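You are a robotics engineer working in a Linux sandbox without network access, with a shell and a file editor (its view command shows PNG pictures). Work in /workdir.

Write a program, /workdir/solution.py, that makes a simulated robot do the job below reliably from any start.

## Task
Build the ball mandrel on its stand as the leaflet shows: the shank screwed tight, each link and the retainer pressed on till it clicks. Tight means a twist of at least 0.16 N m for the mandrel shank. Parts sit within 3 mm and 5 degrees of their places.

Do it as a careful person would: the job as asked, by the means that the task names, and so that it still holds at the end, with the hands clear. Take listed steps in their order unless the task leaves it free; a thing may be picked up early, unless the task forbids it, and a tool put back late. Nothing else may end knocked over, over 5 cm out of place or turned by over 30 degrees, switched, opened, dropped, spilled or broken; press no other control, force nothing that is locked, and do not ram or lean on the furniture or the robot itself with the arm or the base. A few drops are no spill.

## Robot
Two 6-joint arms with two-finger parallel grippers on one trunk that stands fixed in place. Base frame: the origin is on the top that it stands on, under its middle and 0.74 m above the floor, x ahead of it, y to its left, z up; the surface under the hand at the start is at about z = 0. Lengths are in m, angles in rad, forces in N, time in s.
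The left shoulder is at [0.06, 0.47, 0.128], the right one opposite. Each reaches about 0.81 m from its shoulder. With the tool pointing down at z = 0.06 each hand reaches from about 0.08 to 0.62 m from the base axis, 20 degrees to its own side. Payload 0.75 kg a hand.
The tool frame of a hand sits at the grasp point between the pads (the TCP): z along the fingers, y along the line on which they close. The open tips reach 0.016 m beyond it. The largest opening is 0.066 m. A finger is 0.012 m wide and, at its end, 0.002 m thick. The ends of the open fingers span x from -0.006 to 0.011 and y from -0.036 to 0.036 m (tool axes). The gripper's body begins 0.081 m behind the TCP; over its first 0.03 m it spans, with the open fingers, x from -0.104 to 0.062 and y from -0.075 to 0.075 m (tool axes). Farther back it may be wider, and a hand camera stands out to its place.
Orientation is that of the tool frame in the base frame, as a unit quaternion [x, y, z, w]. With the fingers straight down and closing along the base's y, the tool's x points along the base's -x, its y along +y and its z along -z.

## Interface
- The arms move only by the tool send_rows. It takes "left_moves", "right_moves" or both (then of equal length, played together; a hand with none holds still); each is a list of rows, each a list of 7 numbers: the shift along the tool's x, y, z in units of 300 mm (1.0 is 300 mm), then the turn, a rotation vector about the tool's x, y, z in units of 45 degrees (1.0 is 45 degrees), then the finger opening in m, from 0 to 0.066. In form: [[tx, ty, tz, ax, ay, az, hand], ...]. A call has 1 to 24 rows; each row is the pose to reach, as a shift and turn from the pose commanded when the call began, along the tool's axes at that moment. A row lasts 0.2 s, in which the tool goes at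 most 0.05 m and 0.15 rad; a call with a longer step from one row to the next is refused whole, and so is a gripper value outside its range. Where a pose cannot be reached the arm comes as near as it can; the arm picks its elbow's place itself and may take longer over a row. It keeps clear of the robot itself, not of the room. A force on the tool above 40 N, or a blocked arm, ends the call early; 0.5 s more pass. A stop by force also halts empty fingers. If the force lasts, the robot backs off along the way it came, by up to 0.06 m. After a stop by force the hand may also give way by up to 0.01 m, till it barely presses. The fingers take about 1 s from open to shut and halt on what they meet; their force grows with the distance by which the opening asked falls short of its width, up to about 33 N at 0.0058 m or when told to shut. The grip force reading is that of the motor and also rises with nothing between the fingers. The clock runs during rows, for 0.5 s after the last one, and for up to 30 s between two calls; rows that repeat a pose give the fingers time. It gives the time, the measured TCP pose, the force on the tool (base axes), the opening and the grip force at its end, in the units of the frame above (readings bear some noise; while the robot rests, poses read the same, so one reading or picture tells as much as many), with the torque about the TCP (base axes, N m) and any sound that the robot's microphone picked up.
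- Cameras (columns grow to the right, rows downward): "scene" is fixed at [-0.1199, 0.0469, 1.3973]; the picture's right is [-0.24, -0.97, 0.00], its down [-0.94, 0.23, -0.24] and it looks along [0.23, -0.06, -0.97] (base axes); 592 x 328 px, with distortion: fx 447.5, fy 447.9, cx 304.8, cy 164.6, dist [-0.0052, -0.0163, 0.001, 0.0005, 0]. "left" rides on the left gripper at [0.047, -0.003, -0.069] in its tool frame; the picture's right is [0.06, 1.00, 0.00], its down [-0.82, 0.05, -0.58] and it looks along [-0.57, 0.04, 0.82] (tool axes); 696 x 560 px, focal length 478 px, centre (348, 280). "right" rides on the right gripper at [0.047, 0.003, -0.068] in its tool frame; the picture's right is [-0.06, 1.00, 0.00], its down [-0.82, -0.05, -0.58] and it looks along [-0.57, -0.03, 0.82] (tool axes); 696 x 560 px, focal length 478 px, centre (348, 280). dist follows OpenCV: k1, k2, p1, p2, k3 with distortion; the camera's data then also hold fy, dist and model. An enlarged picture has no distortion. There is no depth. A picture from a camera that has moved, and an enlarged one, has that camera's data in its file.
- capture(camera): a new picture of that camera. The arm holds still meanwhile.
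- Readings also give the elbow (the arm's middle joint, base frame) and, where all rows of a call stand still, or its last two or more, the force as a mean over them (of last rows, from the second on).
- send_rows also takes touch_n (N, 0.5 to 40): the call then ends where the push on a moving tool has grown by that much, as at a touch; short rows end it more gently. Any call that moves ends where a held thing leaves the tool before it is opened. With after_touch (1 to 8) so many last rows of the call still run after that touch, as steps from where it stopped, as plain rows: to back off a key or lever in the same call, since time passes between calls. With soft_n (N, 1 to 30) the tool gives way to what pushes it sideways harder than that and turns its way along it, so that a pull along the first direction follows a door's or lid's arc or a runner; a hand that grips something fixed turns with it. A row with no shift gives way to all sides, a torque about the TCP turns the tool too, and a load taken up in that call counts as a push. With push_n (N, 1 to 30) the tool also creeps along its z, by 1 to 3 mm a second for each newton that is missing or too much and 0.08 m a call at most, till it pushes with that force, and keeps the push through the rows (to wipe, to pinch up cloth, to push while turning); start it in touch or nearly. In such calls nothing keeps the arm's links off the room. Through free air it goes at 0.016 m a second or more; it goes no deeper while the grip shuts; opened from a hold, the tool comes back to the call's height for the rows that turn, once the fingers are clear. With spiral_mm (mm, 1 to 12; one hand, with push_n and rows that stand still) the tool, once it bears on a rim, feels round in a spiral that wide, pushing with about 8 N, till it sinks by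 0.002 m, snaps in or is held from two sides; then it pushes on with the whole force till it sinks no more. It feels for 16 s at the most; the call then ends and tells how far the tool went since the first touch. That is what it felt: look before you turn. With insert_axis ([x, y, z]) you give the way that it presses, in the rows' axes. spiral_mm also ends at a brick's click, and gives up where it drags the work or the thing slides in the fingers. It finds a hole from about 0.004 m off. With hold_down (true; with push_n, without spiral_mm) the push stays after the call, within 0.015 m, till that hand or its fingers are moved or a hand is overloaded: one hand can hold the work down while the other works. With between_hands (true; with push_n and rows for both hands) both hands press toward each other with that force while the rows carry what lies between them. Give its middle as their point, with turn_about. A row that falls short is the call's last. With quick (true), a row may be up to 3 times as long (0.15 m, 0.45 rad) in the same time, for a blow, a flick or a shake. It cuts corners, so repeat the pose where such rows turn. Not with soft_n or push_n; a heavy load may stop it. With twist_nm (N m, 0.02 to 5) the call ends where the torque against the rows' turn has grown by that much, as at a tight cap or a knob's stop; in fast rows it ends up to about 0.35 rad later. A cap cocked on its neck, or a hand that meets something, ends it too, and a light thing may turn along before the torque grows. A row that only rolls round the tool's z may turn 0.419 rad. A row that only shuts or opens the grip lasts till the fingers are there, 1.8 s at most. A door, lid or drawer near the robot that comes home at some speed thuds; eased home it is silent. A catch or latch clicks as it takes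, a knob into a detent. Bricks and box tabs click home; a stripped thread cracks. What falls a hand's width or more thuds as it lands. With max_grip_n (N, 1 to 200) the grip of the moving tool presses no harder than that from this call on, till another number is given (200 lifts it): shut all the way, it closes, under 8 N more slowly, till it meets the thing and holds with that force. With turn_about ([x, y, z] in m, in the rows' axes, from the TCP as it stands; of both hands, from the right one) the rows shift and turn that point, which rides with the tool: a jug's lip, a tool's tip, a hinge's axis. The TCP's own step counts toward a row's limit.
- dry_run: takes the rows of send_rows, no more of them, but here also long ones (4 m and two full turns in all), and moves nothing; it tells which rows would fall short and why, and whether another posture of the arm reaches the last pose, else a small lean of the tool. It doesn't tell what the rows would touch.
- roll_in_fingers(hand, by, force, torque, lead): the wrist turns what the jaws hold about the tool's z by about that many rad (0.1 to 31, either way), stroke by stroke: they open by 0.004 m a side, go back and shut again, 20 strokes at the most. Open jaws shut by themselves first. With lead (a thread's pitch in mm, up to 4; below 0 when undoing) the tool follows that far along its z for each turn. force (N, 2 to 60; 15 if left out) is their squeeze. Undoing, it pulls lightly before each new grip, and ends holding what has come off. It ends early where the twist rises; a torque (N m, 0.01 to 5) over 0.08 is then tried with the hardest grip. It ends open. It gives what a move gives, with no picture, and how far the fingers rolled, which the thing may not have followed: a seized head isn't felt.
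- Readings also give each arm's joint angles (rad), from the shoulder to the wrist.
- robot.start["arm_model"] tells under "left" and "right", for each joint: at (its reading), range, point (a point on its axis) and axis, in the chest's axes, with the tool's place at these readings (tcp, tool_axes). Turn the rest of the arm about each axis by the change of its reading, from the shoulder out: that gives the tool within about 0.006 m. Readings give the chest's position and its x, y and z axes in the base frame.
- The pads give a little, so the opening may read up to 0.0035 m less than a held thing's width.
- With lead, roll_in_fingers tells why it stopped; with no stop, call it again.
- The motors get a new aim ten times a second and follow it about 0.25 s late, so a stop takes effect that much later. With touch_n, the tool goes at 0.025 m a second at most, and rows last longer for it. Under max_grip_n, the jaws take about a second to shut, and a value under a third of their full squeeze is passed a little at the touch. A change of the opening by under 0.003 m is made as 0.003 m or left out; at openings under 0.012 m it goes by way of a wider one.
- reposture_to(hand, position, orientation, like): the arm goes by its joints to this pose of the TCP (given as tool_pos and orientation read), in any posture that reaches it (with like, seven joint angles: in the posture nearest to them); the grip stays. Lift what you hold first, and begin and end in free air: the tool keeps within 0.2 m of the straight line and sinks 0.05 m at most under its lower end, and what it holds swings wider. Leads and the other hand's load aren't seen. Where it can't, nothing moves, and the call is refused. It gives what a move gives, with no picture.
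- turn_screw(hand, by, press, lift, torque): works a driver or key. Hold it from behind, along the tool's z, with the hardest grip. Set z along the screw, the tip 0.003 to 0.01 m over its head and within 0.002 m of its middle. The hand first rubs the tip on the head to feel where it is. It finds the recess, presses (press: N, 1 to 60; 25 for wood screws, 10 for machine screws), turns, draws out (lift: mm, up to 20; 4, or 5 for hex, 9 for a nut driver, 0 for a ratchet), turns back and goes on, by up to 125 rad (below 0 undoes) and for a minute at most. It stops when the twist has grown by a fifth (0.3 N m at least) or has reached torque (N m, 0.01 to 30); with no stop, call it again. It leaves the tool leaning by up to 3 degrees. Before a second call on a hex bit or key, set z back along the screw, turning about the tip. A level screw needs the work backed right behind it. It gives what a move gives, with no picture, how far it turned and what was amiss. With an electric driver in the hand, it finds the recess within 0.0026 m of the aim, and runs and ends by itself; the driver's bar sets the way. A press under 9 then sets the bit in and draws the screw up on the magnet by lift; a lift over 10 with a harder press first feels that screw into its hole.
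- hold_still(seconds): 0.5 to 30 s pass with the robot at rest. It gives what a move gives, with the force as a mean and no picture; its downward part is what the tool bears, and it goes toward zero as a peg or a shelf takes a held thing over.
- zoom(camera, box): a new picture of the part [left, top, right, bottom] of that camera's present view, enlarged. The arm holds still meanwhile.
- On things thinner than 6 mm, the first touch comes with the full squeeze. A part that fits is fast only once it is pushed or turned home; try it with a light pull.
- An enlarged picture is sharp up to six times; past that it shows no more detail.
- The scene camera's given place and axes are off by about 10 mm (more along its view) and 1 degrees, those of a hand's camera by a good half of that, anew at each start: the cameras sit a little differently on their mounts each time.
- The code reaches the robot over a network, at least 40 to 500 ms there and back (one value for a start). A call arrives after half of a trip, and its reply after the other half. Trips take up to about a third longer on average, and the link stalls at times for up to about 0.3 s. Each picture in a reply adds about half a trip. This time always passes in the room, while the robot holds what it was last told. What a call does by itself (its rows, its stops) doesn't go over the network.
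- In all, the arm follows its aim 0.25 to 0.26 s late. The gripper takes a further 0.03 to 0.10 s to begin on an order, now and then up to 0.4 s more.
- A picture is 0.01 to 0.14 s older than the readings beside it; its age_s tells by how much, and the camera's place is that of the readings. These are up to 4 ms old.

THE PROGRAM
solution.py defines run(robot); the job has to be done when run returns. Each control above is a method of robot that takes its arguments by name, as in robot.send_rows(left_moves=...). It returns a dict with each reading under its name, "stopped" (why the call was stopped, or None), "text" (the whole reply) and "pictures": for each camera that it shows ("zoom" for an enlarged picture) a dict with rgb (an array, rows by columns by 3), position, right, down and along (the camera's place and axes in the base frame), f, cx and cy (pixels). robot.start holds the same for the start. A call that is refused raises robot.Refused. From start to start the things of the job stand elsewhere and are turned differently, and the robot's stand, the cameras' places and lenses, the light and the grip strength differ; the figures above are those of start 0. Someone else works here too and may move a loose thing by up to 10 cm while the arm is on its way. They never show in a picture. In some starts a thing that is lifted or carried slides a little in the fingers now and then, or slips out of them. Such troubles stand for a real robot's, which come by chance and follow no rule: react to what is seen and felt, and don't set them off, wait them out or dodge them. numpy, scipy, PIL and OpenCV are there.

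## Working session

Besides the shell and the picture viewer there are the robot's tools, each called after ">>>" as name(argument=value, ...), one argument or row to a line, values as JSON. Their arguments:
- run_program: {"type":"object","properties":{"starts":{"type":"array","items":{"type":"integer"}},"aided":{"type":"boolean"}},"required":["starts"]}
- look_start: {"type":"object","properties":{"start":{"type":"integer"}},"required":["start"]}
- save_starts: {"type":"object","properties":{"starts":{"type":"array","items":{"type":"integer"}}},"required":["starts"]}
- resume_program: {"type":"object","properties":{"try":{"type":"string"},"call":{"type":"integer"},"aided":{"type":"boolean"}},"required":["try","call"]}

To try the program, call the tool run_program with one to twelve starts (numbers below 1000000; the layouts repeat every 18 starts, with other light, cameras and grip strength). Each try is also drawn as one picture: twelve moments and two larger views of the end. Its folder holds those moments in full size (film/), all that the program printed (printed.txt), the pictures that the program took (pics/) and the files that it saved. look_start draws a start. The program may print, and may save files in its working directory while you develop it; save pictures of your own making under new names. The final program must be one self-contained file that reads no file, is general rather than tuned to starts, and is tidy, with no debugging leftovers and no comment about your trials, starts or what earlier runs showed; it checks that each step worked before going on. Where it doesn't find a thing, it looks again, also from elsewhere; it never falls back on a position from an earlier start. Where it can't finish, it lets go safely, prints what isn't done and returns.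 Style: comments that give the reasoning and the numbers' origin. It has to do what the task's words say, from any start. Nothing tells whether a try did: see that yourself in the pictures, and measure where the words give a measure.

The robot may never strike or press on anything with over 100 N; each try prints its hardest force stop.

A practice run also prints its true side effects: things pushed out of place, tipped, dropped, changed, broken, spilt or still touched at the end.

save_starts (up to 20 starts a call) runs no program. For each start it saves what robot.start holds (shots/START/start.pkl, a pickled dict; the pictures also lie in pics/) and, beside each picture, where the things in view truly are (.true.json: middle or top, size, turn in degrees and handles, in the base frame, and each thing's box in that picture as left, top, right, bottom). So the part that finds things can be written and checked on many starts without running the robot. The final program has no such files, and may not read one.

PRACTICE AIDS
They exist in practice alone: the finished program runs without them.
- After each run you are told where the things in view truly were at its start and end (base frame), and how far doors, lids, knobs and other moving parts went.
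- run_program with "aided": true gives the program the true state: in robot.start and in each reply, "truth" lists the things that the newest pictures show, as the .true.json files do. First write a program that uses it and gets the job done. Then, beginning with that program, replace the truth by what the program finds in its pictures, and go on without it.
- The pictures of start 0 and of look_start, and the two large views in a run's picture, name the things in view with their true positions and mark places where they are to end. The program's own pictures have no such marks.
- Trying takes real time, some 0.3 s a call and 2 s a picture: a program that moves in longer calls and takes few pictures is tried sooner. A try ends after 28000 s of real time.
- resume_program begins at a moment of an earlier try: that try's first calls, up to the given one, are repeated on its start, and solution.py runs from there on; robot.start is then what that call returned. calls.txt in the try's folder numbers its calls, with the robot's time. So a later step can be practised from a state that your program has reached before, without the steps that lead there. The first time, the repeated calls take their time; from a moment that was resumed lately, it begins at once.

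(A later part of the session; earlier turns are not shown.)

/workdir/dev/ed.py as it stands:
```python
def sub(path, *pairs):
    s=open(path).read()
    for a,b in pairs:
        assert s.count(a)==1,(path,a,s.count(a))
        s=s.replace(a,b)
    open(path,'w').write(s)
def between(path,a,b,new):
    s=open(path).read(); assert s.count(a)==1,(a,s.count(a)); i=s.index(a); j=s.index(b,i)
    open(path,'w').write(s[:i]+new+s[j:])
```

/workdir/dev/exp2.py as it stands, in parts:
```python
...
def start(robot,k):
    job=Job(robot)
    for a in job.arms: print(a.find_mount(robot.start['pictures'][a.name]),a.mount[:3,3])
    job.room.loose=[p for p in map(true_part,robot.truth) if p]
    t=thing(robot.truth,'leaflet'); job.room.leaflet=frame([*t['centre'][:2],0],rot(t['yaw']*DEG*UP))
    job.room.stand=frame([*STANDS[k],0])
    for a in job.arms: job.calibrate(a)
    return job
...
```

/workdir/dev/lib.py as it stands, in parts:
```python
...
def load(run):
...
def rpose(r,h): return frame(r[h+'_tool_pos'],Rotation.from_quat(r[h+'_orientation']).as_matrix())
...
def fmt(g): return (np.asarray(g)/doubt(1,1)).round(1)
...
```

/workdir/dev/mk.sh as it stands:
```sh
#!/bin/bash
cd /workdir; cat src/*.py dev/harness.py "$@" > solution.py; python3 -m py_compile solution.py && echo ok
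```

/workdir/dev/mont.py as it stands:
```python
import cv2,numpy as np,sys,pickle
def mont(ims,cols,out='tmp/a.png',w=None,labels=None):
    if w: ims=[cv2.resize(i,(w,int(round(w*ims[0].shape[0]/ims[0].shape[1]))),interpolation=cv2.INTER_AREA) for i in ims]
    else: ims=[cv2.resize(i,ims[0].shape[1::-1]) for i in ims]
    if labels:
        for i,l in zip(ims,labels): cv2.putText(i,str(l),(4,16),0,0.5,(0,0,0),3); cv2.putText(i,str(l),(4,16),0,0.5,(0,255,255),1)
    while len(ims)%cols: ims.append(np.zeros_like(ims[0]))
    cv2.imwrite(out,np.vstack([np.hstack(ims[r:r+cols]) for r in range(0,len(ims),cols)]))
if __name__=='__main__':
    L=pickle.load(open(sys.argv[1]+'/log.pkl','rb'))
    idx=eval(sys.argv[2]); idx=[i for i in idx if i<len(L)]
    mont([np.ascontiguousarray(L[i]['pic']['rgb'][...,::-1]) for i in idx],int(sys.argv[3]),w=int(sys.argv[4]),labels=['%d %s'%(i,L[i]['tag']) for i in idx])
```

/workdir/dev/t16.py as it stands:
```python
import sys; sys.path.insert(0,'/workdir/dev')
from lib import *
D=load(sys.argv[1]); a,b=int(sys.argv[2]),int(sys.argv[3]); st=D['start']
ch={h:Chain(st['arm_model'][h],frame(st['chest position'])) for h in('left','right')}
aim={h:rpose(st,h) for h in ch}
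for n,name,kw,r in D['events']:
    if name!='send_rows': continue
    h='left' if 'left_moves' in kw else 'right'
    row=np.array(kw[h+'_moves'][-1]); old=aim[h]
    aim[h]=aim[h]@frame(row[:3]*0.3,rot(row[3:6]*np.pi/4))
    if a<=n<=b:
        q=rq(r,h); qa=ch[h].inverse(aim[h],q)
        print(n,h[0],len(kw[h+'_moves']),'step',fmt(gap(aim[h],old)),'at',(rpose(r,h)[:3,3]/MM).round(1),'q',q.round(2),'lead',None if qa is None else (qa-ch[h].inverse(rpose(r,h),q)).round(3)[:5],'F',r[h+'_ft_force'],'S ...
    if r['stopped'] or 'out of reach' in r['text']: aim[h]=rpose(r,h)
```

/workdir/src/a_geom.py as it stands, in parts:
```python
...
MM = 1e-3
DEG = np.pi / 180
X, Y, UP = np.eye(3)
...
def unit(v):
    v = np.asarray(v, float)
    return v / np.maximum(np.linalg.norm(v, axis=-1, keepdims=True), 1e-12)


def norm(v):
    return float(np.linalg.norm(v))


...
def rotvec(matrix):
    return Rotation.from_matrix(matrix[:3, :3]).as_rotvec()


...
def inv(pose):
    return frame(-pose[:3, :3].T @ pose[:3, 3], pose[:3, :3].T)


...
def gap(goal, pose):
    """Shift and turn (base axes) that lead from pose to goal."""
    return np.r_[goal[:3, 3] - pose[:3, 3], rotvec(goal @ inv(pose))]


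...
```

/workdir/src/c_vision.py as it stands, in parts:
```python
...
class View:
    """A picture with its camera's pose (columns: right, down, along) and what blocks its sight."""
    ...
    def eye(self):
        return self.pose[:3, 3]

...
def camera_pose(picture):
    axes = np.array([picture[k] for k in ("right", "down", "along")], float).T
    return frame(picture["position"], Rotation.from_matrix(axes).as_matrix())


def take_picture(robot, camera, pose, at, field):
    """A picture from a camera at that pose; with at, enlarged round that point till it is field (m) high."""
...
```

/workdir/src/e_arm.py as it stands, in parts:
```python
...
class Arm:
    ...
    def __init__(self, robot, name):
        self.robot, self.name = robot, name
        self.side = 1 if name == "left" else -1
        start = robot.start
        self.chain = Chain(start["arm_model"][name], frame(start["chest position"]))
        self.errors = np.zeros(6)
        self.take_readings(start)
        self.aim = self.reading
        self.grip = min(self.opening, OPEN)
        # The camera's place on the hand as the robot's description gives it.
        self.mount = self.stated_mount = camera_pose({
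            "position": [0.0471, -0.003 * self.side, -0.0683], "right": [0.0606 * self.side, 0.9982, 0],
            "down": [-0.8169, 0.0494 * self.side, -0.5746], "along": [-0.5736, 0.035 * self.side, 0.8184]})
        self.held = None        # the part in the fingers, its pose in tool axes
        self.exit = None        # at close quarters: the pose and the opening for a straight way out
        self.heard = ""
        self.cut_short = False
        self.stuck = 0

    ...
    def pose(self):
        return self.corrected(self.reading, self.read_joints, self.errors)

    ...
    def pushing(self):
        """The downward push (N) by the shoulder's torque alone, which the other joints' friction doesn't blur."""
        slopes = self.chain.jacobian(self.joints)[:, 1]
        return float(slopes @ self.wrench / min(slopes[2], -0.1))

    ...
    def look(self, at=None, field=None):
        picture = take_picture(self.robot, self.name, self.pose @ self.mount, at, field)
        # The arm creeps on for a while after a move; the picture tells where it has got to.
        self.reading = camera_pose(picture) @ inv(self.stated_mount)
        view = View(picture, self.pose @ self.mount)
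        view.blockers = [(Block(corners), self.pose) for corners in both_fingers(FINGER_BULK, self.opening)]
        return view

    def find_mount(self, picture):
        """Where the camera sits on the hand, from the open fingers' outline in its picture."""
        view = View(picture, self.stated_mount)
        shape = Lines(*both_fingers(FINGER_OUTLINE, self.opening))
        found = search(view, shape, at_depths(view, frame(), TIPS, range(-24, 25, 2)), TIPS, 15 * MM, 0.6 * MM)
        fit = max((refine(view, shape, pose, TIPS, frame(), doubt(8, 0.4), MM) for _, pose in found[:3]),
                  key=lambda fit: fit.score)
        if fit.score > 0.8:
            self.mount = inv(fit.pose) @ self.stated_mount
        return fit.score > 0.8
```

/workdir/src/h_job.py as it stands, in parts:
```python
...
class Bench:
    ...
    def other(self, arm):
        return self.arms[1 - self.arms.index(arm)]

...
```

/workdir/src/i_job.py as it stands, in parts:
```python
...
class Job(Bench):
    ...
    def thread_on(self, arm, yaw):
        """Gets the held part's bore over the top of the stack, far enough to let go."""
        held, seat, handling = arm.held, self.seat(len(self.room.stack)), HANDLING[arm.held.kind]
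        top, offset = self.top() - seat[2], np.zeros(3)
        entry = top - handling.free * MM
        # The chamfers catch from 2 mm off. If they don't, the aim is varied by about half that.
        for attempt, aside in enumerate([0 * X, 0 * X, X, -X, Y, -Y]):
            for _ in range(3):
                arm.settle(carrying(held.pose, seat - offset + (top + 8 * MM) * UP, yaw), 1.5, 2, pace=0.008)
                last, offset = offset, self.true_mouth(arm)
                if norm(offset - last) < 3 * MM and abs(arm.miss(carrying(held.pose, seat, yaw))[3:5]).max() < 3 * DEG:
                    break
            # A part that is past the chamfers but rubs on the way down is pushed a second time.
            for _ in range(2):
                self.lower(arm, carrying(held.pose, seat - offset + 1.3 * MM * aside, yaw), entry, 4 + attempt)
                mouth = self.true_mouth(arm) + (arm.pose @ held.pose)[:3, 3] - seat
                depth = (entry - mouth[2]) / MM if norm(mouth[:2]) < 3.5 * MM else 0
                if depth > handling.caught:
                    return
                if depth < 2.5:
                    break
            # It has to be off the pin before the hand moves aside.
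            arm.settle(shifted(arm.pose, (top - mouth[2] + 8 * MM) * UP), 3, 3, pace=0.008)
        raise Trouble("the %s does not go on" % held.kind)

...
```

```bash
cd /workdir && awk '$1>=60 && $1<=230' runs/034_start54/log.txt | cut -c1-150 | head -150
```

```text
  71  136.6   unsettled [ 1.2 -0.1 -1.3  0.2 -0.1  0. ] 1 1.2
  72  138.0   shut 0.0376 [ 2.4 -0.4 -1.4  0.2 -0.5  0.2] -0.9
  74  140.2   held 0.74 [6.4 0.2 9.8] slant 74.4 side -0.2 w 0.0376
  77  149.6 carry shank 350 0.53 [ 1.5   0.88  1.16 -1.28  1.54  2.05]
  79  154.6   watch left 0.37
  83  156.8   held 0.65 [6.6 0.2 9.6] slant 74.6 side -0.3 w 0.0376
  83  156.8    view 0.78 0.87 len 258 102 stack [ 1.2 -1.2  0.3] seen [0.9 0.1 2. ] tilt [-2.5  1.7  0. ]
  83  156.8   mouth off [ 0.3 -1.1  1.5] at [ 1.   0.3 10.3]
  83  156.8      [ -1.   -0.3 -26.3  -0.2  -0.1] -2.0 -2.0
  84  159.0      [  0.1   1.4 -23.8   0.   -0.2] -2.3 -2.0
  85  160.2      [  0.3   0.5 -18.3   0.1  -0.2] -2.6 -2.0
  86  161.4      [ -0.1  -0.5 -18.2  -0.2   0.2] -2.4 -2.0
  87  162.6      [  0.1  -0.3 -16.4   0.1   0.2] -2.1 -2.0
  88  163.8      [  0.    0.2 -15.6   0.2   0.2] -1.9 -2.0
  89  165.0      [  0.    0.2 -15.7   0.3   0.2] 0.2 -2.0
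  90  166.2      [ -0.1   0.2 -15.7   0.3   0.3] 1.9 -2.0
  91  167.4      [ -0.1  -0.2 -15.4   0.6   0.5] 5.9 -2.0
  93  167.4   held 0.68 [6.6 0.2 9.7] slant 74.8 side -0.3 w 0.0376
  93  167.4    view 0.81 0.83 len 225 168 stack [ 0.5 -2.5 -0.7] seen [2.2 2.5 2.5] tilt [ 1.7 -0.4  0. ]
  93  167.4   mouth off [ 0.5 -0.7  1.1] at [ 1.1  2.4 -0.6]
 106  179.9   held 0.65 [6.6 0.2 9.7] slant 74.7 side -0.3 w 0.0376
 106  179.9    view 0.78 0.87 len 258 104 stack [ 0.6 -2.2 -0.8] seen [1.5 1.6 2.6] tilt [-2.4  1.5 -0. ]
 106  179.9   mouth off [ 0.1 -0.9  1.6] at [1.5 2.6 8.4]
 106  179.9      [ -1.5  -2.6 -24.4   0.6   0.3] -3.0 -3.0
 107  182.0      [  0.2   1.4 -19.6   0.1   0.1] -4.6 -3.0
 108  183.2      [  1.    1.3 -17.6   0.3  -0.3] -5.7 -3.0
 109  184.4      [  0.7   0.7 -17.3   0.1  -0.2] -5.4 -3.0
 110  185.6      [  0.3  -0.2 -16.4  -0.2  -0.2] -4.4 -3.0
 111  186.8      [  0.3  -0.2 -15.9  -0.2  -0.2] -2.9 -3.0
 112  188.0      [  0.   -0.3 -15.7   0.4   0.6] 0.4 -3.0
 113  189.2      [ -0.1  -0.1 -15.5   0.5   0.6] 1.1 -3.0
 114  190.4      [ -0.1  -0.1 -15.5   0.4   0.3] 2.0 -3.0
 116  190.4   held 0.67 [6.7 0.2 9.6] slant 74.6 side -0.3 w 0.0376
 116  190.4    view 0.83 0.8 len 220 175 stack [ 0.7 -2.3 -0.8] seen [2.1 2.6 2.5] tilt [ 1.6 -0.2  0. ]
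 116  190.4   mouth off [ 0.4 -0.7  1.1] at [ 1.5  2.1 -0.5]
 126  199.6   held 0.64 [6.6 0.2 9.6] slant 74.7 side -0.3 w 0.0376
 126  199.6    view 0.78 0.87 len 255 126 stack [ 1.7 -1.   0.4] seen [1.2 0.8 1.8] tilt [-0.   0.5  0. ]
 126  199.6   mouth off [ 0.3 -0.9  1.2] at [1.2 2.2 9.7]
 126  199.6      [  0.1  -2.2 -25.7  -0.3  -0.1] -10.0 -10.0
 127  201.6      [  1.9   1.1 -22.7  -0.3  -0.4] -9.7 -9.7
 128  202.8      [  2.    1.1 -23.    0.   -0.4] -8.9 -8.9
 129  204.1      [  1.2  -0.2 -24.3  -0.2  -0.1] -6.2 -6.2
 130  205.2      [  0.8  -1.5 -24.3  -0.4  -0. ] -5.0 -5.0
 131  206.4      [ -0.8   0.5 -23.   -0.    0.1] -3.4 -3.4
 132  207.7      [ -0.7   0.7 -21.4   0.    0.1] -3.4 -3.4
 133  208.8      [ -0.9   0.4 -20.3  -0.    0.1] -2.9 -2.9
 134  210.0      [ -0.8  -0.1 -18.5  -0.    0.1] -3.4 -2.9
 135  211.2      [ -0.8  -0.  -17.6  -0.    0.1] -3.0 -2.9
 136  212.4      [ -0.2  -1.  -17.2  -0.3   0.1] -3.3 -2.9
 137  213.6      [  0.3  -0.6 -15.5  -0.1  -0. ] -2.1 -2.9
 138  214.8      [  0.2  -0.5 -15.5   0.2   0.3] -0.7 -2.9
 139  216.0      [  0.2  -0.5 -15.5   0.2   0.2] 0.7 -2.9
 140  217.2      [  0.2  -0.5 -15.5   0.2   0.2] 2.2 -2.9
 141  218.4      [  0.   -0.5 -15.6   0.2   0.4] 3.7 -2.9
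 143  218.4   held 0.68 [6.7 0.2 9.6] slant 74.6 side -0.3 w 0.0376
 143  218.4    view 0.85 0.79 len 209 174 stack [ 1.5 -1.4  0.2] seen [1.6 1.7 2.1] tilt [1.2 0.  0. ]
 143  218.4   mouth off [ 0.3 -0.7  1.1] at [ 2.3  2.1 -0.7]
 156  230.9   held 0.63 [6.6 0.2 9.6] slant 74.7 side -0.3 w 0.0376
 156  230.9    view 0.77 0.91 len 250 127 stack [ 1.6 -1.2  0.2] seen [1.2 1.  2. ] tilt [-0.2  0.6  0. ]
 156  230.9   mouth off [ 0.2 -0.9  1.3] at [1.1 1.2 8.4]
 156  230.9      [ -2.4  -1.2 -24.4  -0.1  -0.1] -2.5 -2.5
 157  233.0      [  0.6   0.5 -20.9   0.2  -0.3] -2.8 -2.5
 158  234.2      [  0.5  -0.5 -21.1   0.    0.1] -2.2 -2.2
 159  235.4      [  0.5  -0.6 -20.9  -0.1   0.1] -2.2 -2.2
 160  236.6      [  0.4  -0.5 -18.3  -0.2   0.2] -1.5 -1.5
 161  237.8      [  0.8   0.3 -15.5   0.4  -0.1] -3.1 -1.5
 162  239.0      [  0.8   0.1 -15.4   0.5   0.2] -0.4 -1.5
 163  240.2      [  0.6  -0.3 -15.6   0.2   0.3] 0.4 -1.5
 164  241.4      [  0.5  -0.2 -15.6   0.3   0.3] 2.0 -1.5
 165  242.6      [  0.5  -0.3 -15.6   0.2   0.4] 3.2 -1.5
 166  243.8      [  0.5  -0.4 -15.6   0.2   0.4] 4.7 -1.5
 167  245.0      [  0.5  -0.4 -15.5   0.2   0.2] 6.1 -1.5
 169  245.0   held 0.68 [6.9 0.2 9.3] slant 73.9 side -0.4 w 0.0376
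 169  245.0    view 0.84 0.79 len 212 176 stack [ 1.5 -1.4  0.2] seen [1.4 1.9 2.2] tilt [1.6 0.6 0. ]
 169  245.0   mouth off [ 0.  -0.6  1.2] at [-0.6  1.8 -0.9]
 178  253.2   held 0.64 [6.9 0.2 9.3] slant 73.9 side -0.4 w 0.0376
 178  253.2    view 0.76 0.86 len 248 107 stack [ 1.7 -1.1  0.1] seen [0.7 0.3 2.1] tilt [-2.5  2.4 -0.1]
 178  253.2   mouth off [-0.  -1.   1.6] at [-0.2  2.1  8.1]
 178  253.2      [  0.2  -0.8 -24.1   0.4   0.8] -10.2 -10.2
 179  255.5      [  2.6   0.3 -22.6   0.2   0.1] -10.7 -10.2
 180  256.7      [  0.5  -0.3 -22.5  -0.    0. ] -10.5 -10.2
 181  257.9      [  0.5  -1.  -22.7  -0.6  -0. ] -8.7 -8.7
 182  259.1      [  0.1  -0.8 -22.9  -0.5  -0. ] -7.4 -7.4
 183  260.3      [ -0.6  -0.4 -23.   -0.3  -0. ] -6.0 -6.0
 184  261.5      [ -0.6  -0.3 -22.7  -0.3  -0. ] -4.3 -4.3
 185  262.7      [ -0.7  -0.3 -22.5  -0.3  -0. ] -2.8 -2.8
 186  263.9      [ -0.6   0.2 -19.2   0.   -0.2] -2.7 -2.7
 187  265.1      [ -0.5   0.9 -16.3   0.4  -0. ] -2.9 -2.7
 188  266.3      [ -0.5   0.8 -16.2   0.2  -0. ] -2.9 -2.7
 189  267.5      [ -0.5   0.9 -15.4   0.4   0.2] -0.3 -2.7
 190  268.7      [ -0.5   0.9 -15.5   0.4   0.4] 0.6 -2.7
 191  269.9      [ -0.8   0.3 -15.6   0.5   0.4] 1.9 -2.7
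 192  271.1      [ -0.8   0.2 -15.6   0.4   0.4] 1.8 -2.7
 193  272.3      [ -0.8   0.2 -15.6   0.4   0.4] 3.3 -2.7
 194  273.6      [ -0.9   0.2 -15.6   0.3   0.4] 5.3 -2.7
 196  273.6   held 0.66 [6.7 0.2 9.6] slant 74.7 side -0.3 w 0.0376
 196  273.6    view 0.82 0.79 len 217 178 stack [ 1.1 -2.3 -0.7] seen [2.  2.8 2.7] tilt [ 1.5 -0.1 -0. ]
 196  273.6   mouth off [ 0.2 -0.7  1.3] at [ 2.1  2.9 -0.5]
 205  282.1   held 0.64 [6.7 0.2 9.6] slant 74.8 side -0.3 w 0.0376
 205  282.1    view 0.76 0.9 len 249 128 stack [ 1.7 -1.2  0. ] seen [1.  0.9 2.2] tilt [-0.1  0.6  0. ]
 205  282.1   mouth off [ 0.  -0.9  1.5] at [1.8 2.1 8.5]
 205  282.1      [ -1.8  -3.4 -24.5  -0.4  -0.1] -9.4 -9.4
 206  284.4      [  0.4   0.1 -22.4   0.3  -0.1] -10.0 -9.4
 207  285.6      [  0.7  -0.2 -22.8   0.1  -0.1] -9.5 -9.4
 208  286.8      [  0.7   0.2 -22.1  -0.1  -0.1] -8.3 -8.3
 209  287.9      [  0.2  -0.4 -22.7  -0.3   0.2] -6.4 -6.4
 210  289.1      [  0.4  -0.4 -21.7  -0.6   0.2] -5.9 -5.9
 211  290.4      [  0.5  -0.3 -21.6   0.    0.1] -5.0 -5.0
 212  291.6      [  0.4  -0.7 -21.1  -0.1   0. ] -3.8 -3.8
 213  292.8      [  0.5  -0.8 -19.3   0.    0. ] -2.9 -2.9
 214  294.0      [  0.4  -0.7 -19.   -0.1   0. ] -2.2 -2.2
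 215  295.2      [  0.1   0.6 -15.2   0.4   0.1] -1.9 -2.2
 216  296.4      [  0.1   0.6 -15.3   0.4   0.1] 0.3 -2.2
 217  297.6      [ -0.    0.4 -15.3   0.4   0.3] 1.8 -2.2
 218  298.8      [ -0.    0.4 -15.2   0.4   0.3] 2.3 -2.2
 219  300.0      [  0.1   0.4 -15.2   0.3   0.2] 3.7 -2.2
 220  301.2      [  0.1   0.5 -15.2   0.5   0.1] 5.7 -2.2
 221  302.4      [ -0.    0.5 -15.2   0.5   0.1] 8.1 -2.2
 223  302.4   held 0.67 [7.  0.1 9.3] slant 74.2 side -0.3 w 0.0376
 223  302.4    view 0.82 0.77 len 220 178 stack [ 1.1 -2.4 -0.8] seen [2.  2.6 2.9] tilt [1.4 0.7 0. ]
 223  302.4   mouth off [ 0.1 -0.8  1.5] at [ 1.1 -0.3 -0.9]
 228  308.9 TROUBLE the shank does not go on
```

```bash
cd /workdir && ls runs/034_start54/s0*.jpg | sed -n 22,40p | xargs -n1 basename | tr '\n' ' '; cat dev/pk.py; python3 dev/t16.py 034_start54 77 96 | cut -c1-170; sed -n 1,94p src/c_vision.py
```

```text
s022_loose.jpg s023_held.jpg s024_held.jpg s025_stack.jpg s026_held.jpg s027_stack.jpg s028_held.jpg s029_stack.jpg s030_held.jpg s031_stack.jpg s032_held.jpg s033_stack.jpg s034_held.jpg s035_stack.jpg s036_held.jpg s037_stack.jpg s038_held.jpg s039_stack.jpg s040_held.jpg import sys,glob,cv2,os; sys.path.insert(0,'/workdir/dev')
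from mont import mont
fs=[]
for a in sys.argv[2:]:
    r,ns=a.split(':')
    for n in ns.split(','): fs+=glob.glob('/workdir/runs/%s/s%03d_*'%(r,int(n)))
c=int(sys.argv[1]); mont([cv2.imread(f) for f in fs],c,'/workdir/tmp/a.png',w=1500//c,labels=[f.split('/')[3].split('start')[1]+os.path.basename(f)[:-4] for f in fs])
77 r 14 step [ 49.   24.7   7.1  49.2 -42.7 -27.9] at [293.4  17.7 122.4] q [ 1.48  0.8   1.15 -1.23  1.59  1.96] lead [ 0.005 -0.004  0.002 -0.013  0.   ] F [-0.3, -3.1,
79 l 21 step [  96.2 -229.8 -198.1  -40.8  -25.8 -105. ] at [389.2 208.4 137. ] q [ 0.37  0.27  1.67  0.7   1.36 -1.86] lead [ 0.004  0.007  0.005 -0.003 -0.003] F [-0.1,
80 r 3 step [ -1.1   1.1 -15.1   0.3  -0.7   0.2] at [291.6  18.9 108.4] q [ 1.48  0.83  1.15 -1.23  1.59  2.  ] lead [ 0.004 -0.005  0.011 -0.017 -0.006] F [0.1, -0.9, -
81 r 2 step [ 0.2  0.1 -3.2 -0.1 -0.2  0.4] at [292.   18.7 104.9] q [ 1.48  0.83  1.16 -1.24  1.58  2.01] lead [ 0.004 -0.005  0.009 -0.016 -0.005] F [-0.3, 0.6, -1.8] 
84 r 3 step [-0.8 -0.1 -1.5 -0.2 -0.1 -0.1] at [291.9  18.6 102.7] q [ 1.48  0.84  1.16 -1.24  1.58  2.01] lead [ 0.006 -0.004  0.006 -0.016 -0.001] F [0.0, -2.8, -2.7] 
85 r 3 step [-0.   0.9 -4.  -0.3 -0.1  0.3] at [291.8  19.6  97.3] q [ 1.48  0.85  1.16 -1.24  1.58  2.02] lead [ 0.006 -0.006  0.007 -0.019  0.   ] F [0.0, 0.4, -2.5] 
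86 r 3 step [ 0.1  0.3 -1.5  0.1 -0.2  0. ] at [291.9  20.3  97.1] q [ 1.48  0.85  1.16 -1.25  1.58  2.02] lead [ 0.005 -0.005  0.007 -0.014  0.001] F [-0.3, -2.5, -2.4] 
87 r 3 step [ 0.  -0.3 -2.8 -0.3  0.2 -0.1] at [291.8  20.2  95.3] q [ 1.49  0.85  1.16 -1.25  1.58  2.02] lead [ 0.004 -0.003  0.004 -0.011  0.002] F [0.1, -1.6, -1.7] 
88 r 3 step [ 0.1 -0.2 -1.5  0.1  0.1 -0.1] at [291.8  19.8  94.6] q [ 1.49  0.85  1.16 -1.25  1.58  2.02] lead [ 0.004 -0.002  0.003 -0.009  0.   ] F [0.1, -0.7, -1.6] 
89 r 3 step [ 0.1  0.  -1.5  0.1  0.1 -0. ] at [291.8  19.9  94.6] q [ 1.49  0.85  1.16 -1.25  1.58  2.02] lead [ 0.003 -0.001  0.005 -0.006 -0.003] F [-1.0, 2.5, -0.1] 
90 r 3 step [ 0.1 -0.1 -2.4  0.2  0.2 -0.1] at [291.8  19.9  94.6] q [ 1.49  0.85  1.16 -1.25  1.58  2.02] lead [ 0.002  0.004  0.001 -0.001 -0.003] F [-0.5, -0.2, 2.5] 
91 r 3 step [ 0.1 -0.2 -4.5 -0.1  0.3 -0.4] at [291.8  20.5  94.3] q [ 1.49  0.86  1.16 -1.25  1.58  2.02] lead [ 0.001  0.01  -0.001  0.008 -0.004] F [-2.3, -14.7, 7.5] 
94 r 2 step [0.  0.1 6.3 0.  0.  0.1] at [291.9  20.7  94.3] q [ 1.49  0.86  1.16 -1.25  1.58  2.02] lead [ 0.001 -0.003  0.001  0.008 -0.002] F [-1.4, -7.8, 3.1] 
95 r 2 step [ 0.6  1.3  6.6 -0.   0.1  0. ] at [292.   20.8  94.3] q [ 1.48  0.86  1.15 -1.25  1.58  2.01] lead [ 0.001 -0.01  -0.005  0.001  0.002] F [-0.3, -8.7, -2.6] 
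96 r 3 step [ 0.5  1.2  9.7  0.5 -0.3  0.1] at [291.7  21.6  96.5] q [ 1.48  0.86  1.14 -1.24  1.58  2.  ] lead [ 0.001 -0.022 -0.002 -0.011  0.002] F [-0.4, -7.6, -6.1] 
# ---------------------------------------------------------------- fitting shapes to pictures

class View:
    """A picture with its camera's pose (columns: right, down, along) and what blocks its sight."""

    def __init__(self, picture, pose=None):
        self.rgb, self.f = picture["rgb"], picture["f"]
        self.centre = np.array([picture["cx"], picture["cy"]]) - 0.5
        if "dist" in picture:
            plain = np.array([[self.f, 0, self.centre[0]], [0, self.f, self.centre[1]], [0, 0, 1]])
            lens = plain.copy()
            lens[1, 1] = picture.get("fy", self.f)
            self.rgb = cv2.undistort(self.rgb, lens, np.array(picture["dist"], float), None, plain)
        self.pose = camera_pose(picture) if pose is None else pose
        self.size = np.array(self.rgb.shape[1::-1])
        self.smooth = cv2.GaussianBlur(self.rgb.astype(np.float32), (0, 0), 0.8)
        self.blockers = []
        self.maps = {}

    @property
    def eye(self):
        return self.pose[:3, 3]

    def depth(self, points):
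        return (points - self.eye) @ self.pose[:3, 2]

    def project(self, points):
        local = (points - self.eye) @ self.pose[:3, :3]
        return self.centre + self.f * local[..., :2] / np.maximum(local[..., 2:], 1e-3)

    def ray(self, pixels):
        flat = (np.asarray(pixels, float) - self.centre) / self.f
        return np.concatenate([flat, np.ones_like(flat[..., :1])], -1) @ self.pose[:3, :3].T

    def on_level(self, pixels, height):
        ray = self.ray(pixels)
        return self.eye + ray * (height - self.eye[2]) / np.minimum(ray[..., 2:], -1e-3)

    def inside(self, pixels, margin=3):
        return ((pixels > margin) & (pixels < self.size - 1 - margin)).all(-1)

    def clear(self, points):
        return ~Group(self.blockers).hides(self.eye, points)

    def colours(self, pixels):
        pixels = np.asarray(pixels, np.float32)
        flat = pixels.reshape(-1, 1, 2) if pixels.ndim < 3 else pixels
        found = cv2.remap(self.smooth, flat, None, cv2.INTER_LINEAR, borderMode=cv2.BORDER_REPLICATE)
        return found.reshape(pixels.shape[:-1] + (3,))

    def edge_maps(self, shrink):
        """For eight directions, how clearly an edge faces that way (0 to 1), at 1 / shrink size."""
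        if shrink not in self.maps:
            small = cv2.resize(self.smooth, None, fx=1 / shrink, fy=1 / shrink, interpolation=cv2.INTER_AREA)
            dx, dy = (cv2.Sobel(small, cv2.CV_32F, k, 1 - k) / 8 for k in (1, 0))
            xx, yy, xy = (dx * dx).sum(2), (dy * dy).sum(2), (dx * dy).sum(2)
            power = (xx + yy) / (cv2.blur(small.mean(2), (7, 7)) + 25) ** 2
            strength, double = power / (power + 0.07 ** 2), np.arctan2(2 * xy, xx - yy)
            maps = np.array([strength * np.maximum(np.cos(double - k * np.pi / 4), 0) ** 2 for k in range(8)])
            # Less the mean over all directions, so that mere clutter scores nothing.
            self.maps[shrink] = np.array([cv2.GaussianBlur(m, (0, 0), 0.8) for m in maps - maps.mean(0)],
                                         np.float32)
        return self.maps[shrink]


def camera_pose(picture):
    axes = np.array([picture[k] for k in ("right", "down", "along")], float).T
    return frame(picture["position"], Rotation.from_matrix(axes).as_matrix())


def take_picture(robot, camera, pose, at, field):
    """A picture from a camera at that pose; with at, enlarged round that point till it is field (m) high."""
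    lens = robot.start["pictures"][camera]
    size = np.array(lens["rgb"].shape[1::-1])
    local = UP if at is None else put(inv(pose), at)
    zoom = 1 if at is None else min(6, size[1] / lens["f"] * local[2] / field)
    if zoom < 1.3:
        return robot.capture(camera=camera)["pictures"][camera]
    middle = np.array([lens["cx"], lens["cy"]]) + lens["f"] * local[:2] / local[2]
    corner = np.clip(middle - size / zoom / 2, 0, size - size / zoom)
    return robot.zoom(camera=camera, box=[int(v) for v in (*corner, *(corner + size / zoom))])["pictures"]["zoom"]


class Scene:
    """The fixed camera."""

    def __init__(self, robot):
        self.robot, self.pose = robot, camera_pose(robot.start["pictures"]["scene"])

    def look(self, at=None, field=None):
        return View(take_picture(self.robot, "scene", self.pose, at, field), self.pose)


def outline(view, shape, pose, spacing, everything=False):
```

```bash
cd /workdir && cat > dev/t21.py <<'E'
import sys; sys.path.insert(0,'/workdir/dev')
from lib import *
for run in sorted(glob.glob('/workdir/runs/03[04]*')):
    D=load(run); st=D['start']; out=[]
    for h,side in (('left',1),('right',-1)):
        stated=camera_pose({"position": [0.0471, -0.003 * side, -0.0683], "right": [0.0606 * side, 0.9982, 0],
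            "down": [-0.8169, 0.0494 * side, -0.5746], "along": [-0.5736, 0.035 * side, 0.8184]})
        m=inv(rpose(st,h))@camera_pose(st['pictures'][h])
        # from the events: picture pose against the next call's reading of an idle arm
        gs=[]; last=rpose(st,h)
        for n,name,kw,r in D['events']:
            if name in('capture','zoom') and kw['camera']==h:
                p=list(r['pictures'].values())[0]
                gs.append(gap(inv(last)@camera_pose(p)@inv(stated),np.eye(4)))
            elif h+'_tool_pos' in r: last=rpose(r,h)
        out+=[fmt(gap(m@inv(stated),np.eye(4))),fmt(np.median(gs,0)),round(st['pictures'][h]['f'])]
    print(os.path.basename(run),*out)
E
python3 dev/t21.py
```

```text
030_start47 [-0.9  0.1  0.  -0.  -0.1  0.1] [-0.3  0.7  0.3 -0.  -0.   0.1] 478 [ 0.4 -1.9 -0.1  0.  -0.1  0.1] [ 1.2 -0.5 -1.   0.  -0.  -0. ] 478
030_start56 [-0.2  1.4  0.   0.   0.1  0. ] [ 0.7  0.6 -0.3 -0.  -0.1 -0. ] 478 [-2.1 -0.4 -0.2  0.  -0.   0. ] [-0.7 -1.8  0.1 -0.   0.  -0.1] 478
030_start57 [ 0.1 -0.3 -0.   0.  -0.1 -0.2] [-0.5 -0.1  0.1 -0.1 -0.  -0. ] 478 [ 1.5  0.7 -0.3  0.  -0.  -0.2] [-0.2  1.4 -0.2  0.  -0.  -0.2] 478
030_start58 [-0.3  1.   0.1  0.  -0.1  0. ] [ 0.5  0.4 -0.2  0.  -0.   0. ] 478 [-2.  -0.6 -0.3 -0.  -0.   0. ] [ 0.4 -0.8 -0.3 -0.  -0.1 -0.1] 478
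030_start59 [-0.5  0.1  0.   0.   0.  -0. ] [-0.1  0.7 -0.1  0.  -0.1  0. ] 478 [-0.2 -1.8 -0.2  0.1  0.1  0. ] [ 1.1 -1.  -0.7 -0.  -0.  -0. ] 478
030_start60 [ 0.2  0.2 -0.2  0.1 -0.2  0.1] [ 0.1 -0.1 -0.3 -0.1 -0.1  0.1] 478 [-2.7  0.9  1.9  0.2 -0.1 -0. ] [-2.7 -0.5  2.2  0.1 -0.1 -0.1] 478
030_start61 [ 0.2  0.7  0.3  0.1  0.2 -0.1] [ 0.2  0.5 -0.4  0.1 -0.  -0. ] 478 [-1.4 -0.8  0.2  0.   0.2 -0. ] [-0.3 -1.2  0.  -0.1  0.  -0.1] 478
030_start62 [ 0.7  0.3  0.1 -0.1 -0.1  0.1] [-0.2 -0.6  0.1  0.   0.   0.1] 478 [ 0.2  2.  -0.3 -0.   0.1 -0. ] [-0.4  0.8  0.3 -0.  -0.  -0. ] 478
030_start63 [ 0.1 -0.5  0.2  0.1  0.1  0.1] [-0.6 -0.2  0.3  0.1 -0.   0.1] 478 [ 1.7 -0.4 -0.5  0.   0.   0. ] [ 0.6  1.  -0.3 -0.   0.   0. ] 478
030_start64 [-0.8  0.6 -0.2  0.1 -0.  -0.1] [ 0.2  0.9 -0.1 -0.  -0.  -0. ] 478 [-1.  -1.9 -0.5  0.1 -0.  -0.1] [ 0.6 -0.9 -0.6 -0.  -0.  -0.1] 478
030_start65 [-0.2  1.  -0.1 -0.1 -0.1  0. ] [ 0.6  0.5 -0.3 -0.  -0.   0.1] 478 [-1.6 -0.3  0.1  0.1  0.   0. ] [-0.5 -1.7 -0.1  0.  -0.  -0. ] 478
030_start68 [-0.4 -0.2 -0.1 -0.1  0.   0.3] [-0.5  0.  -0.   0.  -0.   0.2] 478 [ 1.4 -0.2 -0.  -0.1  0.   0.2] [ 0.7  0.7 -0.5  0.  -0.   0.1] 478
034_start54 [ 0.6  0.6  0.2 -0.1 -0.1 -0. ] [ 0.3 -0.6 -0.1 -0.  -0.   0. ] 478 [-1.4  1.2 -0.2 -0.1 -0.1 -0. ] [-0.5  1.5  0.7 -0.  -0.1 -0. ] 478
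034_start66 [-0.9 -0.1 -0.  -0.  -0.1  0.1] [-0.4  0.6 -0.  -0.  -0.1  0. ] 478 [ 0.1 -1.5  0.1 -0.  -0.1 -0.1] [ 0.5 -0.3 -0.6  0.  -0.  -0.1] 478
034_start67 [-1.2 -0.4  0.1 -0.1 -0.   0. ] [-0.5  0.6  0.5  0.1  0.   0.1] 478 [ 1.6 -1.6 -0.1 -0.  -0.   0.1] [-0.1  1.2  0.5  0.  -0.1 -0. ] 478
034_start69 [ 0.6  0.2 -0.1  0.  -0.1  0. ] [ 0.1 -0.3 -0.  -0.  -0.   0. ] 478 [-0.8  1.5 -0.4  0.  -0.1 -0.1] [-0.3  0.  -0.3 -0.  -0.  -0.1] 478
034_start70 [-0.7  0.7 -0.1 -0.1  0.1  0. ] [ 0.2  0.6 -0.1  0.  -0.  -0. ] 478 [-1.4 -0.9 -0.1  0.   0.  -0.1] [-0.1 -1.2 -0.4 -0.1  0.  -0.1] 478
034_start71 [ 0.6  1.  -0.  -0.1  0.  -0.1] [ 0.5 -0.  -0.5 -0.1 -0.  -0.1] 478 [-1.4  1.5 -0.3 -0.1  0.  -0.1] [-1.7 -0.8 -0.1 -0.1 -0.  -0.1] 478
034_start72 [ 0.4 -0.5 -0.3 -0.1 -0.1 -0. ] [-0.3 -0.2  0.2 -0.  -0.   0.1] 478 [ 0.8  0.8 -0.2 -0.   0.  -0. ] [-0.   0.5 -0.2 -0.  -0.  -0. ] 478
034_start73 [ 0.8  0.4 -0.1  0.   0.   0. ] [ 0.2 -0.6 -0.1  0.1 -0.   0.1] 478 [-0.3  1.2 -0.1  0.   0.1  0.1] [-0.6 -0.1  0.1  0.  -0.   0. ] 478
034_start75 [ 0.5  0.1  0.1 -0.1 -0.  -0. ] [-0.1 -0.3  0.  -0.   0.  -0. ] 478 [ 0.5  1.7 -0.3 -0.  -0.  -0.1] [-0.9  1.   0.2 -0.  -0.  -0.1] 478
034_start77 [ 0.9 -0.1 -0.2  0.1  0.1 -0. ] [-0.5 -0.3  0.2 -0.  -0.1  0. ] 478 [-3.8  1.   5.7  0.1  0.1 -0.1] [-4.2  1.   5.1 -0.   0.  -0.1] 478
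034_start83 [ 0.6  0.2  0.3 -0.   0.2 -0. ] [ 0.1 -0.6 -0.   0.1 -0.   0. ] 478 [ 0.4  1.7 -0.1 -0.1  0.2  0. ] [-1.1  0.8  0.5 -0.  -0.   0. ] 478
034_start86 [ 0.5  0.9  0.  -0.1 -0.1 -0. ] [ 0.6  0.1 -0.4 -0.  -0.   0.1] 478 [-1.9  0.6 -0.3  0.  -0.   0. ] [-1.6 -1.   0.4  0.1 -0.1 -0.1] 478
```

```bash
cd /workdir && cat > dev/t22.py <<'E'
import sys; sys.path.insert(0,'/workdir/dev')
from lib import *
first=True
for run in ['034_start54','034_start77','034_start67','034_start69','034_start86','030_start60']:
    D=load(run); st=D['start']
    if first:
        for nm in ('capture','zoom','send_rows'):
            e=[e for e in D['events'] if e[1]==nm][3]; print(nm,list(e[3].keys()),[list(p.keys()) for p in e[3].get('pictures',{}).values()][:1]); 
            if nm!='send_rows': print(e[3]['text'][:500])
        first=False
    for h,side in (('left',1),('right',-1)):
        stated=camera_pose({"position": [0.0471, -0.003 * side, -0.0683], "right": [0.0606 * side, 0.9982, 0],
            "down": [-0.8169, 0.0494 * side, -0.5746], "along": [-0.5736, 0.035 * side, 0.8184]})
        P=[(rpose(st,h),camera_pose(st['pictures'][h]))]; last=rpose(st,h)
        for n,name,kw,r in D['events']:
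            if name in('capture','zoom') and kw['camera']==h: P.append((last,camera_pose(list(r['pictures'].values())[0])))
            elif h+'_tool_pos' in r: last=rpose(r,h)
        A=np.vstack([np.c_[np.eye(3),a[:3,:3]] for a,c in P]); y=np.concatenate([c[:3,3]-(a@stated)[:3,3] for a,c in P])/MM
        x=least_squares(lambda x:A@x-y,np.zeros(6),loss='soft_l1',f_scale=0.2).x
        e=np.linalg.norm((A@x-y).reshape(-1,3),axis=1)
        rt=np.array([norm(rotvec(c@inv(a@stated)))/DEG for a,c in P])
        print(run,h,len(P),'base',x[:3].round(2),'tool',x[3:].round(2),'res',np.percentile(e,[25,50,75,90,99]).round(2),'first',e[0].round(2),'rot',np.percentile(rt,[50,90,99]).round(2))
E
python3 dev/t22.py
```

```text
capture ['stopped', 'text', 'taken', 'pictures'] [['position', 'right', 'down', 'along', 'f', 'cx', 'cy', 'age_s', 'rgb']]
taken
zoom ['stopped', 'text', '6.02 times; it has an f, cx and cy of its own', 'pictures'] [['position', 'right', 'down', 'along', 'f', 'cx', 'cy', 'age_s', 'rgb']]
6.02 times; it has an f, cx and cy of its own
send_rows ['stopped', 'text', 'clock', 'left_tool_pos', 'left_orientation', 'left_ft_force', 'left_ft_torque', 'left_gripper_width', 'left_grasp_force', 'left_joint angles', 'left_elbow', 'right_tool_pos', 'right_orientation', 'right_ft_force', 'right_ft_torque', 'right_gripper_width', 'right_grasp_force', 'right_joint angles', 'right_elbow', "left joints allow a turn about the tool's z of", 'chest position', 'chest axes', 'pictures'] []
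034_start54 left 119 base [-0.67  0.57 -0.27] tool [-0.08  0.17 -0.19] res [0.18 0.22 0.31 0.38 0.62] first 0.29 rot [0.1  0.15 0.19]
034_start54 right 121 base [1.38 1.49 0.01] tool [-0.07 -0.18 -0.16] res [0.17 0.24 0.33 0.42 0.61] first 0.24 rot [0.1  0.14 0.23]
034_start77 left 76 base [-0.72 -0.21 -0.18] tool [-0.08  0.2  -0.2 ] res [0.18 0.26 0.34 0.38 0.58] first 0.29 rot [0.13 0.19 0.22]
034_start77 right 91 base [-0.41  1.6  -0.02] tool [-4.18 -0.44  5.69] res [0.18 0.28 0.36 0.45 1.16] first 0.17 rot [0.15 0.23 0.31]
034_start67 left 85 base [ 0.75 -0.67 -0.49] tool [-0.13  0.21 -0.33] res [0.16 0.22 0.33 0.48 0.72] first 0.26 rot [0.14 0.19 0.24]
034_start67 right 105 base [-1.49 -1.57  0.  ] tool [-0.07 -0.2  -0.18] res [0.18 0.27 0.37 0.43 0.61] first 0.31 rot [0.11 0.19 0.25]
034_start69 left 68 base [-0.68  0.24 -0.28] tool [-0.04  0.22 -0.27] res [0.18 0.25 0.32 0.38 0.49] first 0.21 rot [0.09 0.15 0.21]
034_start69 right 80 base [ 0.75  1.49 -0.03] tool [-0.09 -0.19 -0.2 ] res [0.17 0.25 0.34 0.43 0.55] first 0.22 rot [0.12 0.16 0.2 ]
034_start86 left 59 base [-0.37  0.78 -0.2 ] tool [-0.06  0.15 -0.16] res [0.19 0.27 0.33 0.4  0.46] first 0.31 rot [0.15 0.19 0.24]
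034_start86 right 95 base [1.7  0.92 0.04] tool [-0.06 -0.17 -0.13] res [0.17 0.26 0.32 0.4  0.56] first 0.15 rot [0.15 0.2  0.29]
030_start60 left 56 base [-0.49  0.37 -0.13] tool [-0.    0.18 -0.14] res [0.19 0.27 0.33 0.44 0.76] first 0.16 rot [0.17 0.23 0.29]
030_start60 right 72 base [0.97 1.11 0.02] tool [-1.56 -0.32  1.98] res [0.22 0.29 0.38 0.53 0.95] first 0.27 rot [0.15 0.21 0.29]
```

```bash
cd /workdir && python3 dev/pk.py 3 034_start54:24,25,27 && for d in runs/034*; do echo $d $(grep -A12 "carry shank" $d/log.txt | grep -m1 -B4 "mouth off" | grep -c " view") $(grep -m1 "pick shank" $d/log.txt | cut -c13-45); done
```

```text
runs/034_start54 1 pick shank right slant 75 cost 2.
runs/034_start66 1 pick shank left slant 65 cost 1.9
runs/034_start67 1 pick shank right slant 75 cost 1.
runs/034_start69 1 pick shank right slant 65 cost 2.
runs/034_start70 1 pick shank left slant 65 cost 2.4
runs/034_start71 1 pick shank left slant 65 cost 2.0
runs/034_start72 1 pick shank right slant 75 cost 2.
runs/034_start73 1 pick shank right slant 95 cost 12
runs/034_start75 2 pick shank left slant -65 cost 3.
runs/034_start77 1 pick shank left slant 55 cost 1.6
runs/034_start83 1 pick shank left slant 65 cost 1.7
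runs/034_start86 1 pick shank right slant 125 cost 1
```

View /workdir/tmp/a.png

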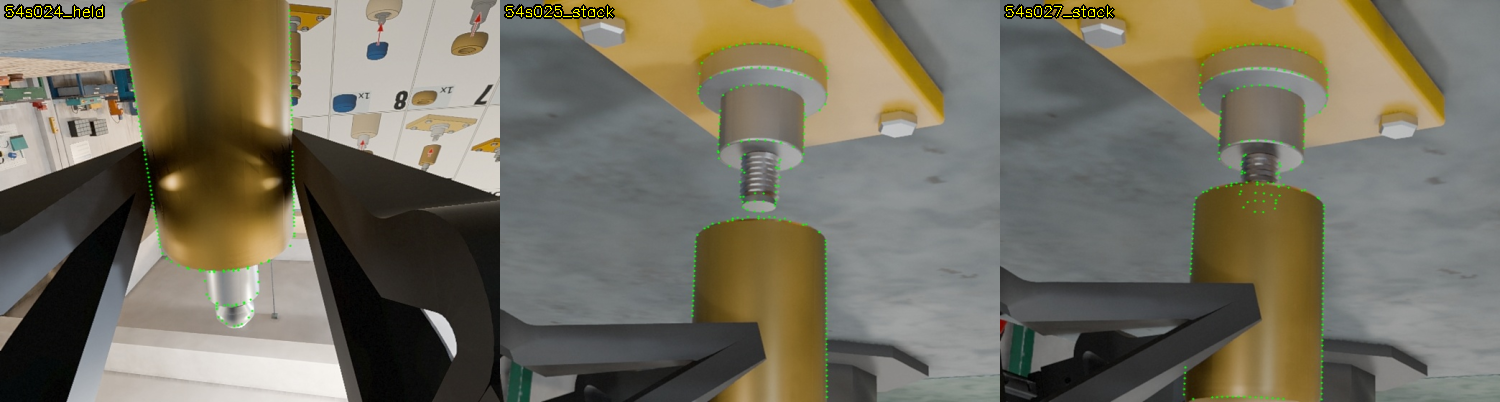

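```bash
cd /workdir && python3 - <<'E'
import sys; sys.path.insert(0,'dev')
from ed import *
between('src/e_arm.py',"        # The camera's place on the hand as the robot's","        self.held = None ",
'''        self.mount = inv(self.reading) @ camera_pose(start["pictures"][name])   # the camera, in tool axes
''')
sub('src/e_arm.py',
('''        picture = take_picture(self.robot, self.name, self.pose @ self.mount, at, field)
        # The arm creeps on for a while after a move; the picture tells where it has got to.
        self.reading = camera_pose(picture) @ inv(self.stated_mount)
        view = View(picture, self.pose @ self.mount)
''','''        camera = self.pose @ self.mount
        view = View(take_picture(self.robot, self.name, camera, at, field), camera)
'''),
("view = View(picture, self.stated_mount)","view = View(picture, self.mount)"),
("self.mount = inv(fit.pose) @ self.stated_mount","self.mount = inv(fit.pose) @ self.mount"),
('''"""The downward push (N) by the shoulder's torque alone, which the other joints' friction doesn't blur."""''',
 '''"""The downward push (N) that the moment about the shoulder's axis stands for. The elbow's friction,
        which reads as a large force along the arm, hardly blurs it."""'''))
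sub('src/i_job.py',
('''        # The chamfers catch from 2 mm off. If they don't, the aim is varied by about half that.
        for attempt, aside in enumerate([0 * X, 0 * X, X, -X, Y, -Y]):
''','''        # The chamfers catch from 2 mm off. If they don't, the aim is varied (mm), most of all along
        # the watching camera's line of sight, where the error is least well seen.
        along = unit((seat - self.other(arm).pose[:3, 3]) * [1, 1, 0])
        asides = [k * along for k in (0, 0, 2, -2, 4, -4)] + [k * np.cross(UP, along) for k in (1.5, -1.5)]
        for attempt, aside in enumerate(asides):
'''),
("seat - offset + 1.3 * MM * aside, yaw), entry, 4 + attempt)","seat - offset + MM * aside, yaw), entry, 4 + attempt / 2)"),
("if norm(mouth[:2]) < 3.5 * MM else 0","if norm(mouth[:2]) < 7 * MM else 0"))
E
grep -n "stated_mount" src/*.py; bash dev/mk.sh; awk '$1>=596 && $1<=660' runs/034_start86/log.txt | cut -c1-150; awk '$1>=520 && $1<=560' runs/034_start86/log.txt | grep -v "^ *[0-9]* *[0-9.]* *\[" | cut -c1-250
```

```text
ok
 597  867.0 pick ball right slant 25 cost 1.21 open 0.055 [ 0.65  0.75  1.17  0.34  0.89 -0.83] [ 0.504 -0.066  0.009]
 599  868.3   loose 0.93 [-0.1 -0.2  1.6] 0.38 0.71
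 604  873.4   loose 0.95 [-0.2 -0.4  1.5] 0.38 0.74
 611  881.7   shut 0.036 [-0.5  0.1 -0.7 -0.   0.1 -0.1] -0.6
 613  883.9   held 0.94 [ 5.8  0.1 11.6] slant 24.4 side 0.4 w 0.036
 615  888.0 carry ball 50 0.01 [ 0.9   0.46  1.11 -0.01  1.14  0.03]
 617  891.6   watch left 0.22
 625  898.5   held 0.91 [ 5.9  0.1 11.5] slant 24.6 side 0.3 w 0.036
 625  898.5    view 0.86 0.85 len 293 130 stack [-0.1  2.4 -0.7] seen [0.4 2.5 0.2] tilt [0.2 0.5 0. ]
 625  898.5    view 0.67 0.91 len 201 171 stack [ 0.3 -0.3 -1. ] seen [-0.3  0.3  1. ] tilt [-0.  0. -0.]
 625  898.5   mouth off [ 0.8  1.3 -0.2] at [2.5 3.  8.2]
 625  898.5      [ -2.5  -3.  -36.2  -0.1   0.2] -2.3 -2.3
 626  901.5      [  0.4  -1.1 -27.4   0.5  -0.4] 1.2 1.2
 627  902.7      [  1.   -0.8 -25.6   0.6  -0.4] 0.3 1.2
 628  903.9      [  0.1  -0.7 -20.1  -0.   -0.1] -0.1 1.2
 629  905.1      [  0.   -0.8 -19.6  -0.   -0.1] -0.1 1.2
 630  906.3      [  0.    0.2 -19.3  -0.   -0.1] 0.3 1.2
 631  907.5      [  0.1   0.5 -18.7  -0.   -0.1] -0.1 1.2
 632  908.7      [ -0.4  -0.3 -17.3  -0.2  -0.1] 1.4 1.2
 633  910.0      [ -0.1   0.5 -17.2   0.3   0.3] -2.4 1.2
 634  911.2      [  1.1   0.1 -17.1   0.1   0.1] -1.9 1.2
 635  912.4      [  0.8   0.1 -17.1   0.1  -0.1] -0.5 1.2
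 636  913.6      [ -0.3  -0.2 -17.    0.1   0. ] 0.1 1.2
 637  914.8      [ -0.3  -0.2 -17.    0.1   0. ] 3.7 1.2
 638  916.0      [ -0.7  -2.1 -15.   -0.6  -0. ] 6.5 1.2
 640  916.0   held 0.97 [ 5.9  0.1 11.3] slant 35.8 side 1.3 w 0.0358
 640  916.0    view 0.89 0.9 len 214 140 stack [-0.1  3.  -0.3] seen [0.7 2.5 0.4] tilt [ 0.2  0.4 -0.1]
 640  916.0    view 0.75 0.97 len 218 171 stack [-1.3 -1.   1.1] seen [ 1.3  1.  -1.1] tilt [-0. -0.  0.]
 640  916.0   mouth off [ 1.2  0.8 -0.5] at [  1.6   0.9 -12.5]
 643  922.3 checkpoint on5
 644  922.3    view 0.68 0.31 len 253 174 stack [-0.4  3.  -0.2] seen [ 0.9  4.5 13.1] tilt [-3.4  1.7  0. ]
 644  922.3    view 0.68 0.98 len 253 182 stack [-0.4  3.  -0.2] seen [-1.   2.3 14.2] tilt [-17.7  16.6   0. ]
 644  922.3   inspect ball 24 [ 0.04 -0.2  13.  ]
 648  929.5 above ball right 45 24 2.45 [ 0.92  0.47  1.07 -0.06  1.19  0.14]
 650  930.5   top 0.95 [-1.1 -0.9  1.  -0.4 -0.5]
 654  934.2   top 0.97 [-1.1 -0.9  0.7 -0.3 -0.5]
 657  940.0 TROUBLE the ball sat askew
 660  947.2 put down ball [ 0.186 -0.258  0.022] 4
 520  754.6   held 0.83 [ 3.8  0.2 10. ] slant 78.1 side -2.4 w 0.023
 520  754.6    view 0.83 0.84 len 97 191 stack [-2.4  1.8  1. ] seen [ 2.4 -1.8 -1. ] tilt [0. 0. 0.]
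 520  754.6    view 0.64 0.74 len 328 156 stack [0.  1.  3.7] seen [ 2.5  3.3 -2. ] tilt [ 1.5 -0.5  0. ]
 520  754.6   mouth off [ 3.4  1.5 -1.4] at [2.2 0.3 7. ]
 526  760.8   held 0.84 [ 3.8  0.2 10.1] slant 78.1 side -2.3 w 0.023
 526  760.8    view 0.83 0.84 len 96 191 stack [-2.1  1.7  0.9] seen [ 2.1 -1.7 -0.9] tilt [-0. -0. -0.]
 526  760.8    view 0.66 0.82 len 328 154 stack [0.1 1.  3.8] seen [ 2.1  3.9 -1.9] tilt [ 1.7 -0.7 -0. ]
 526  760.8   mouth off [ 3.1  1.8 -1.3] at [-1.   1.6  7.1]
 546  784.4   held 0.65 [ 2.7  0.2 10.9] slant 71.3 side -2.7 w 0.023
 546  784.4    view 0.82 0.62 len 102 155 stack [-2.3  0.9  0.7] seen [ 3.   1.1 -1.7] tilt [ 1.9 -0.5 -0. ]
 546  784.4    view 0.66 0.8 len 238 157 stack [0.9 0.1 4.2] seen [ 2.5  5.9 -3.3] tilt [ 7.5 -2.1  0. ]
 546  784.4   mouth off [ 3.8  3.4 -2.2] at [-0.2 -0.7 -8.8]
 549  790.0 checkpoint on4
 551  790.0    view 0.88 0.93 len 79 182 stack [-3.1  1.9  0.7] seen [-0.7 -3.5  1.5] tilt [-1.3  0.6  0. ]
 551  790.0    view 0.77 0.79 len 233 203 stack [ 0.5 -0.   4.4] seen [-1.   1.8  0.3] tilt [ 1.8  0.2 -0. ]
 551  790.0   inspect black link 1 [ 0.18 -0.28  1.26]
 557  799.9   !! right right hand out of reach, approached as far as the arm can: row 2 (row 2: the arm is stretched; short by 0.004 m and 0.017 rad)
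 557  799.9 TROUBLE the right arm was stopped on its way
```

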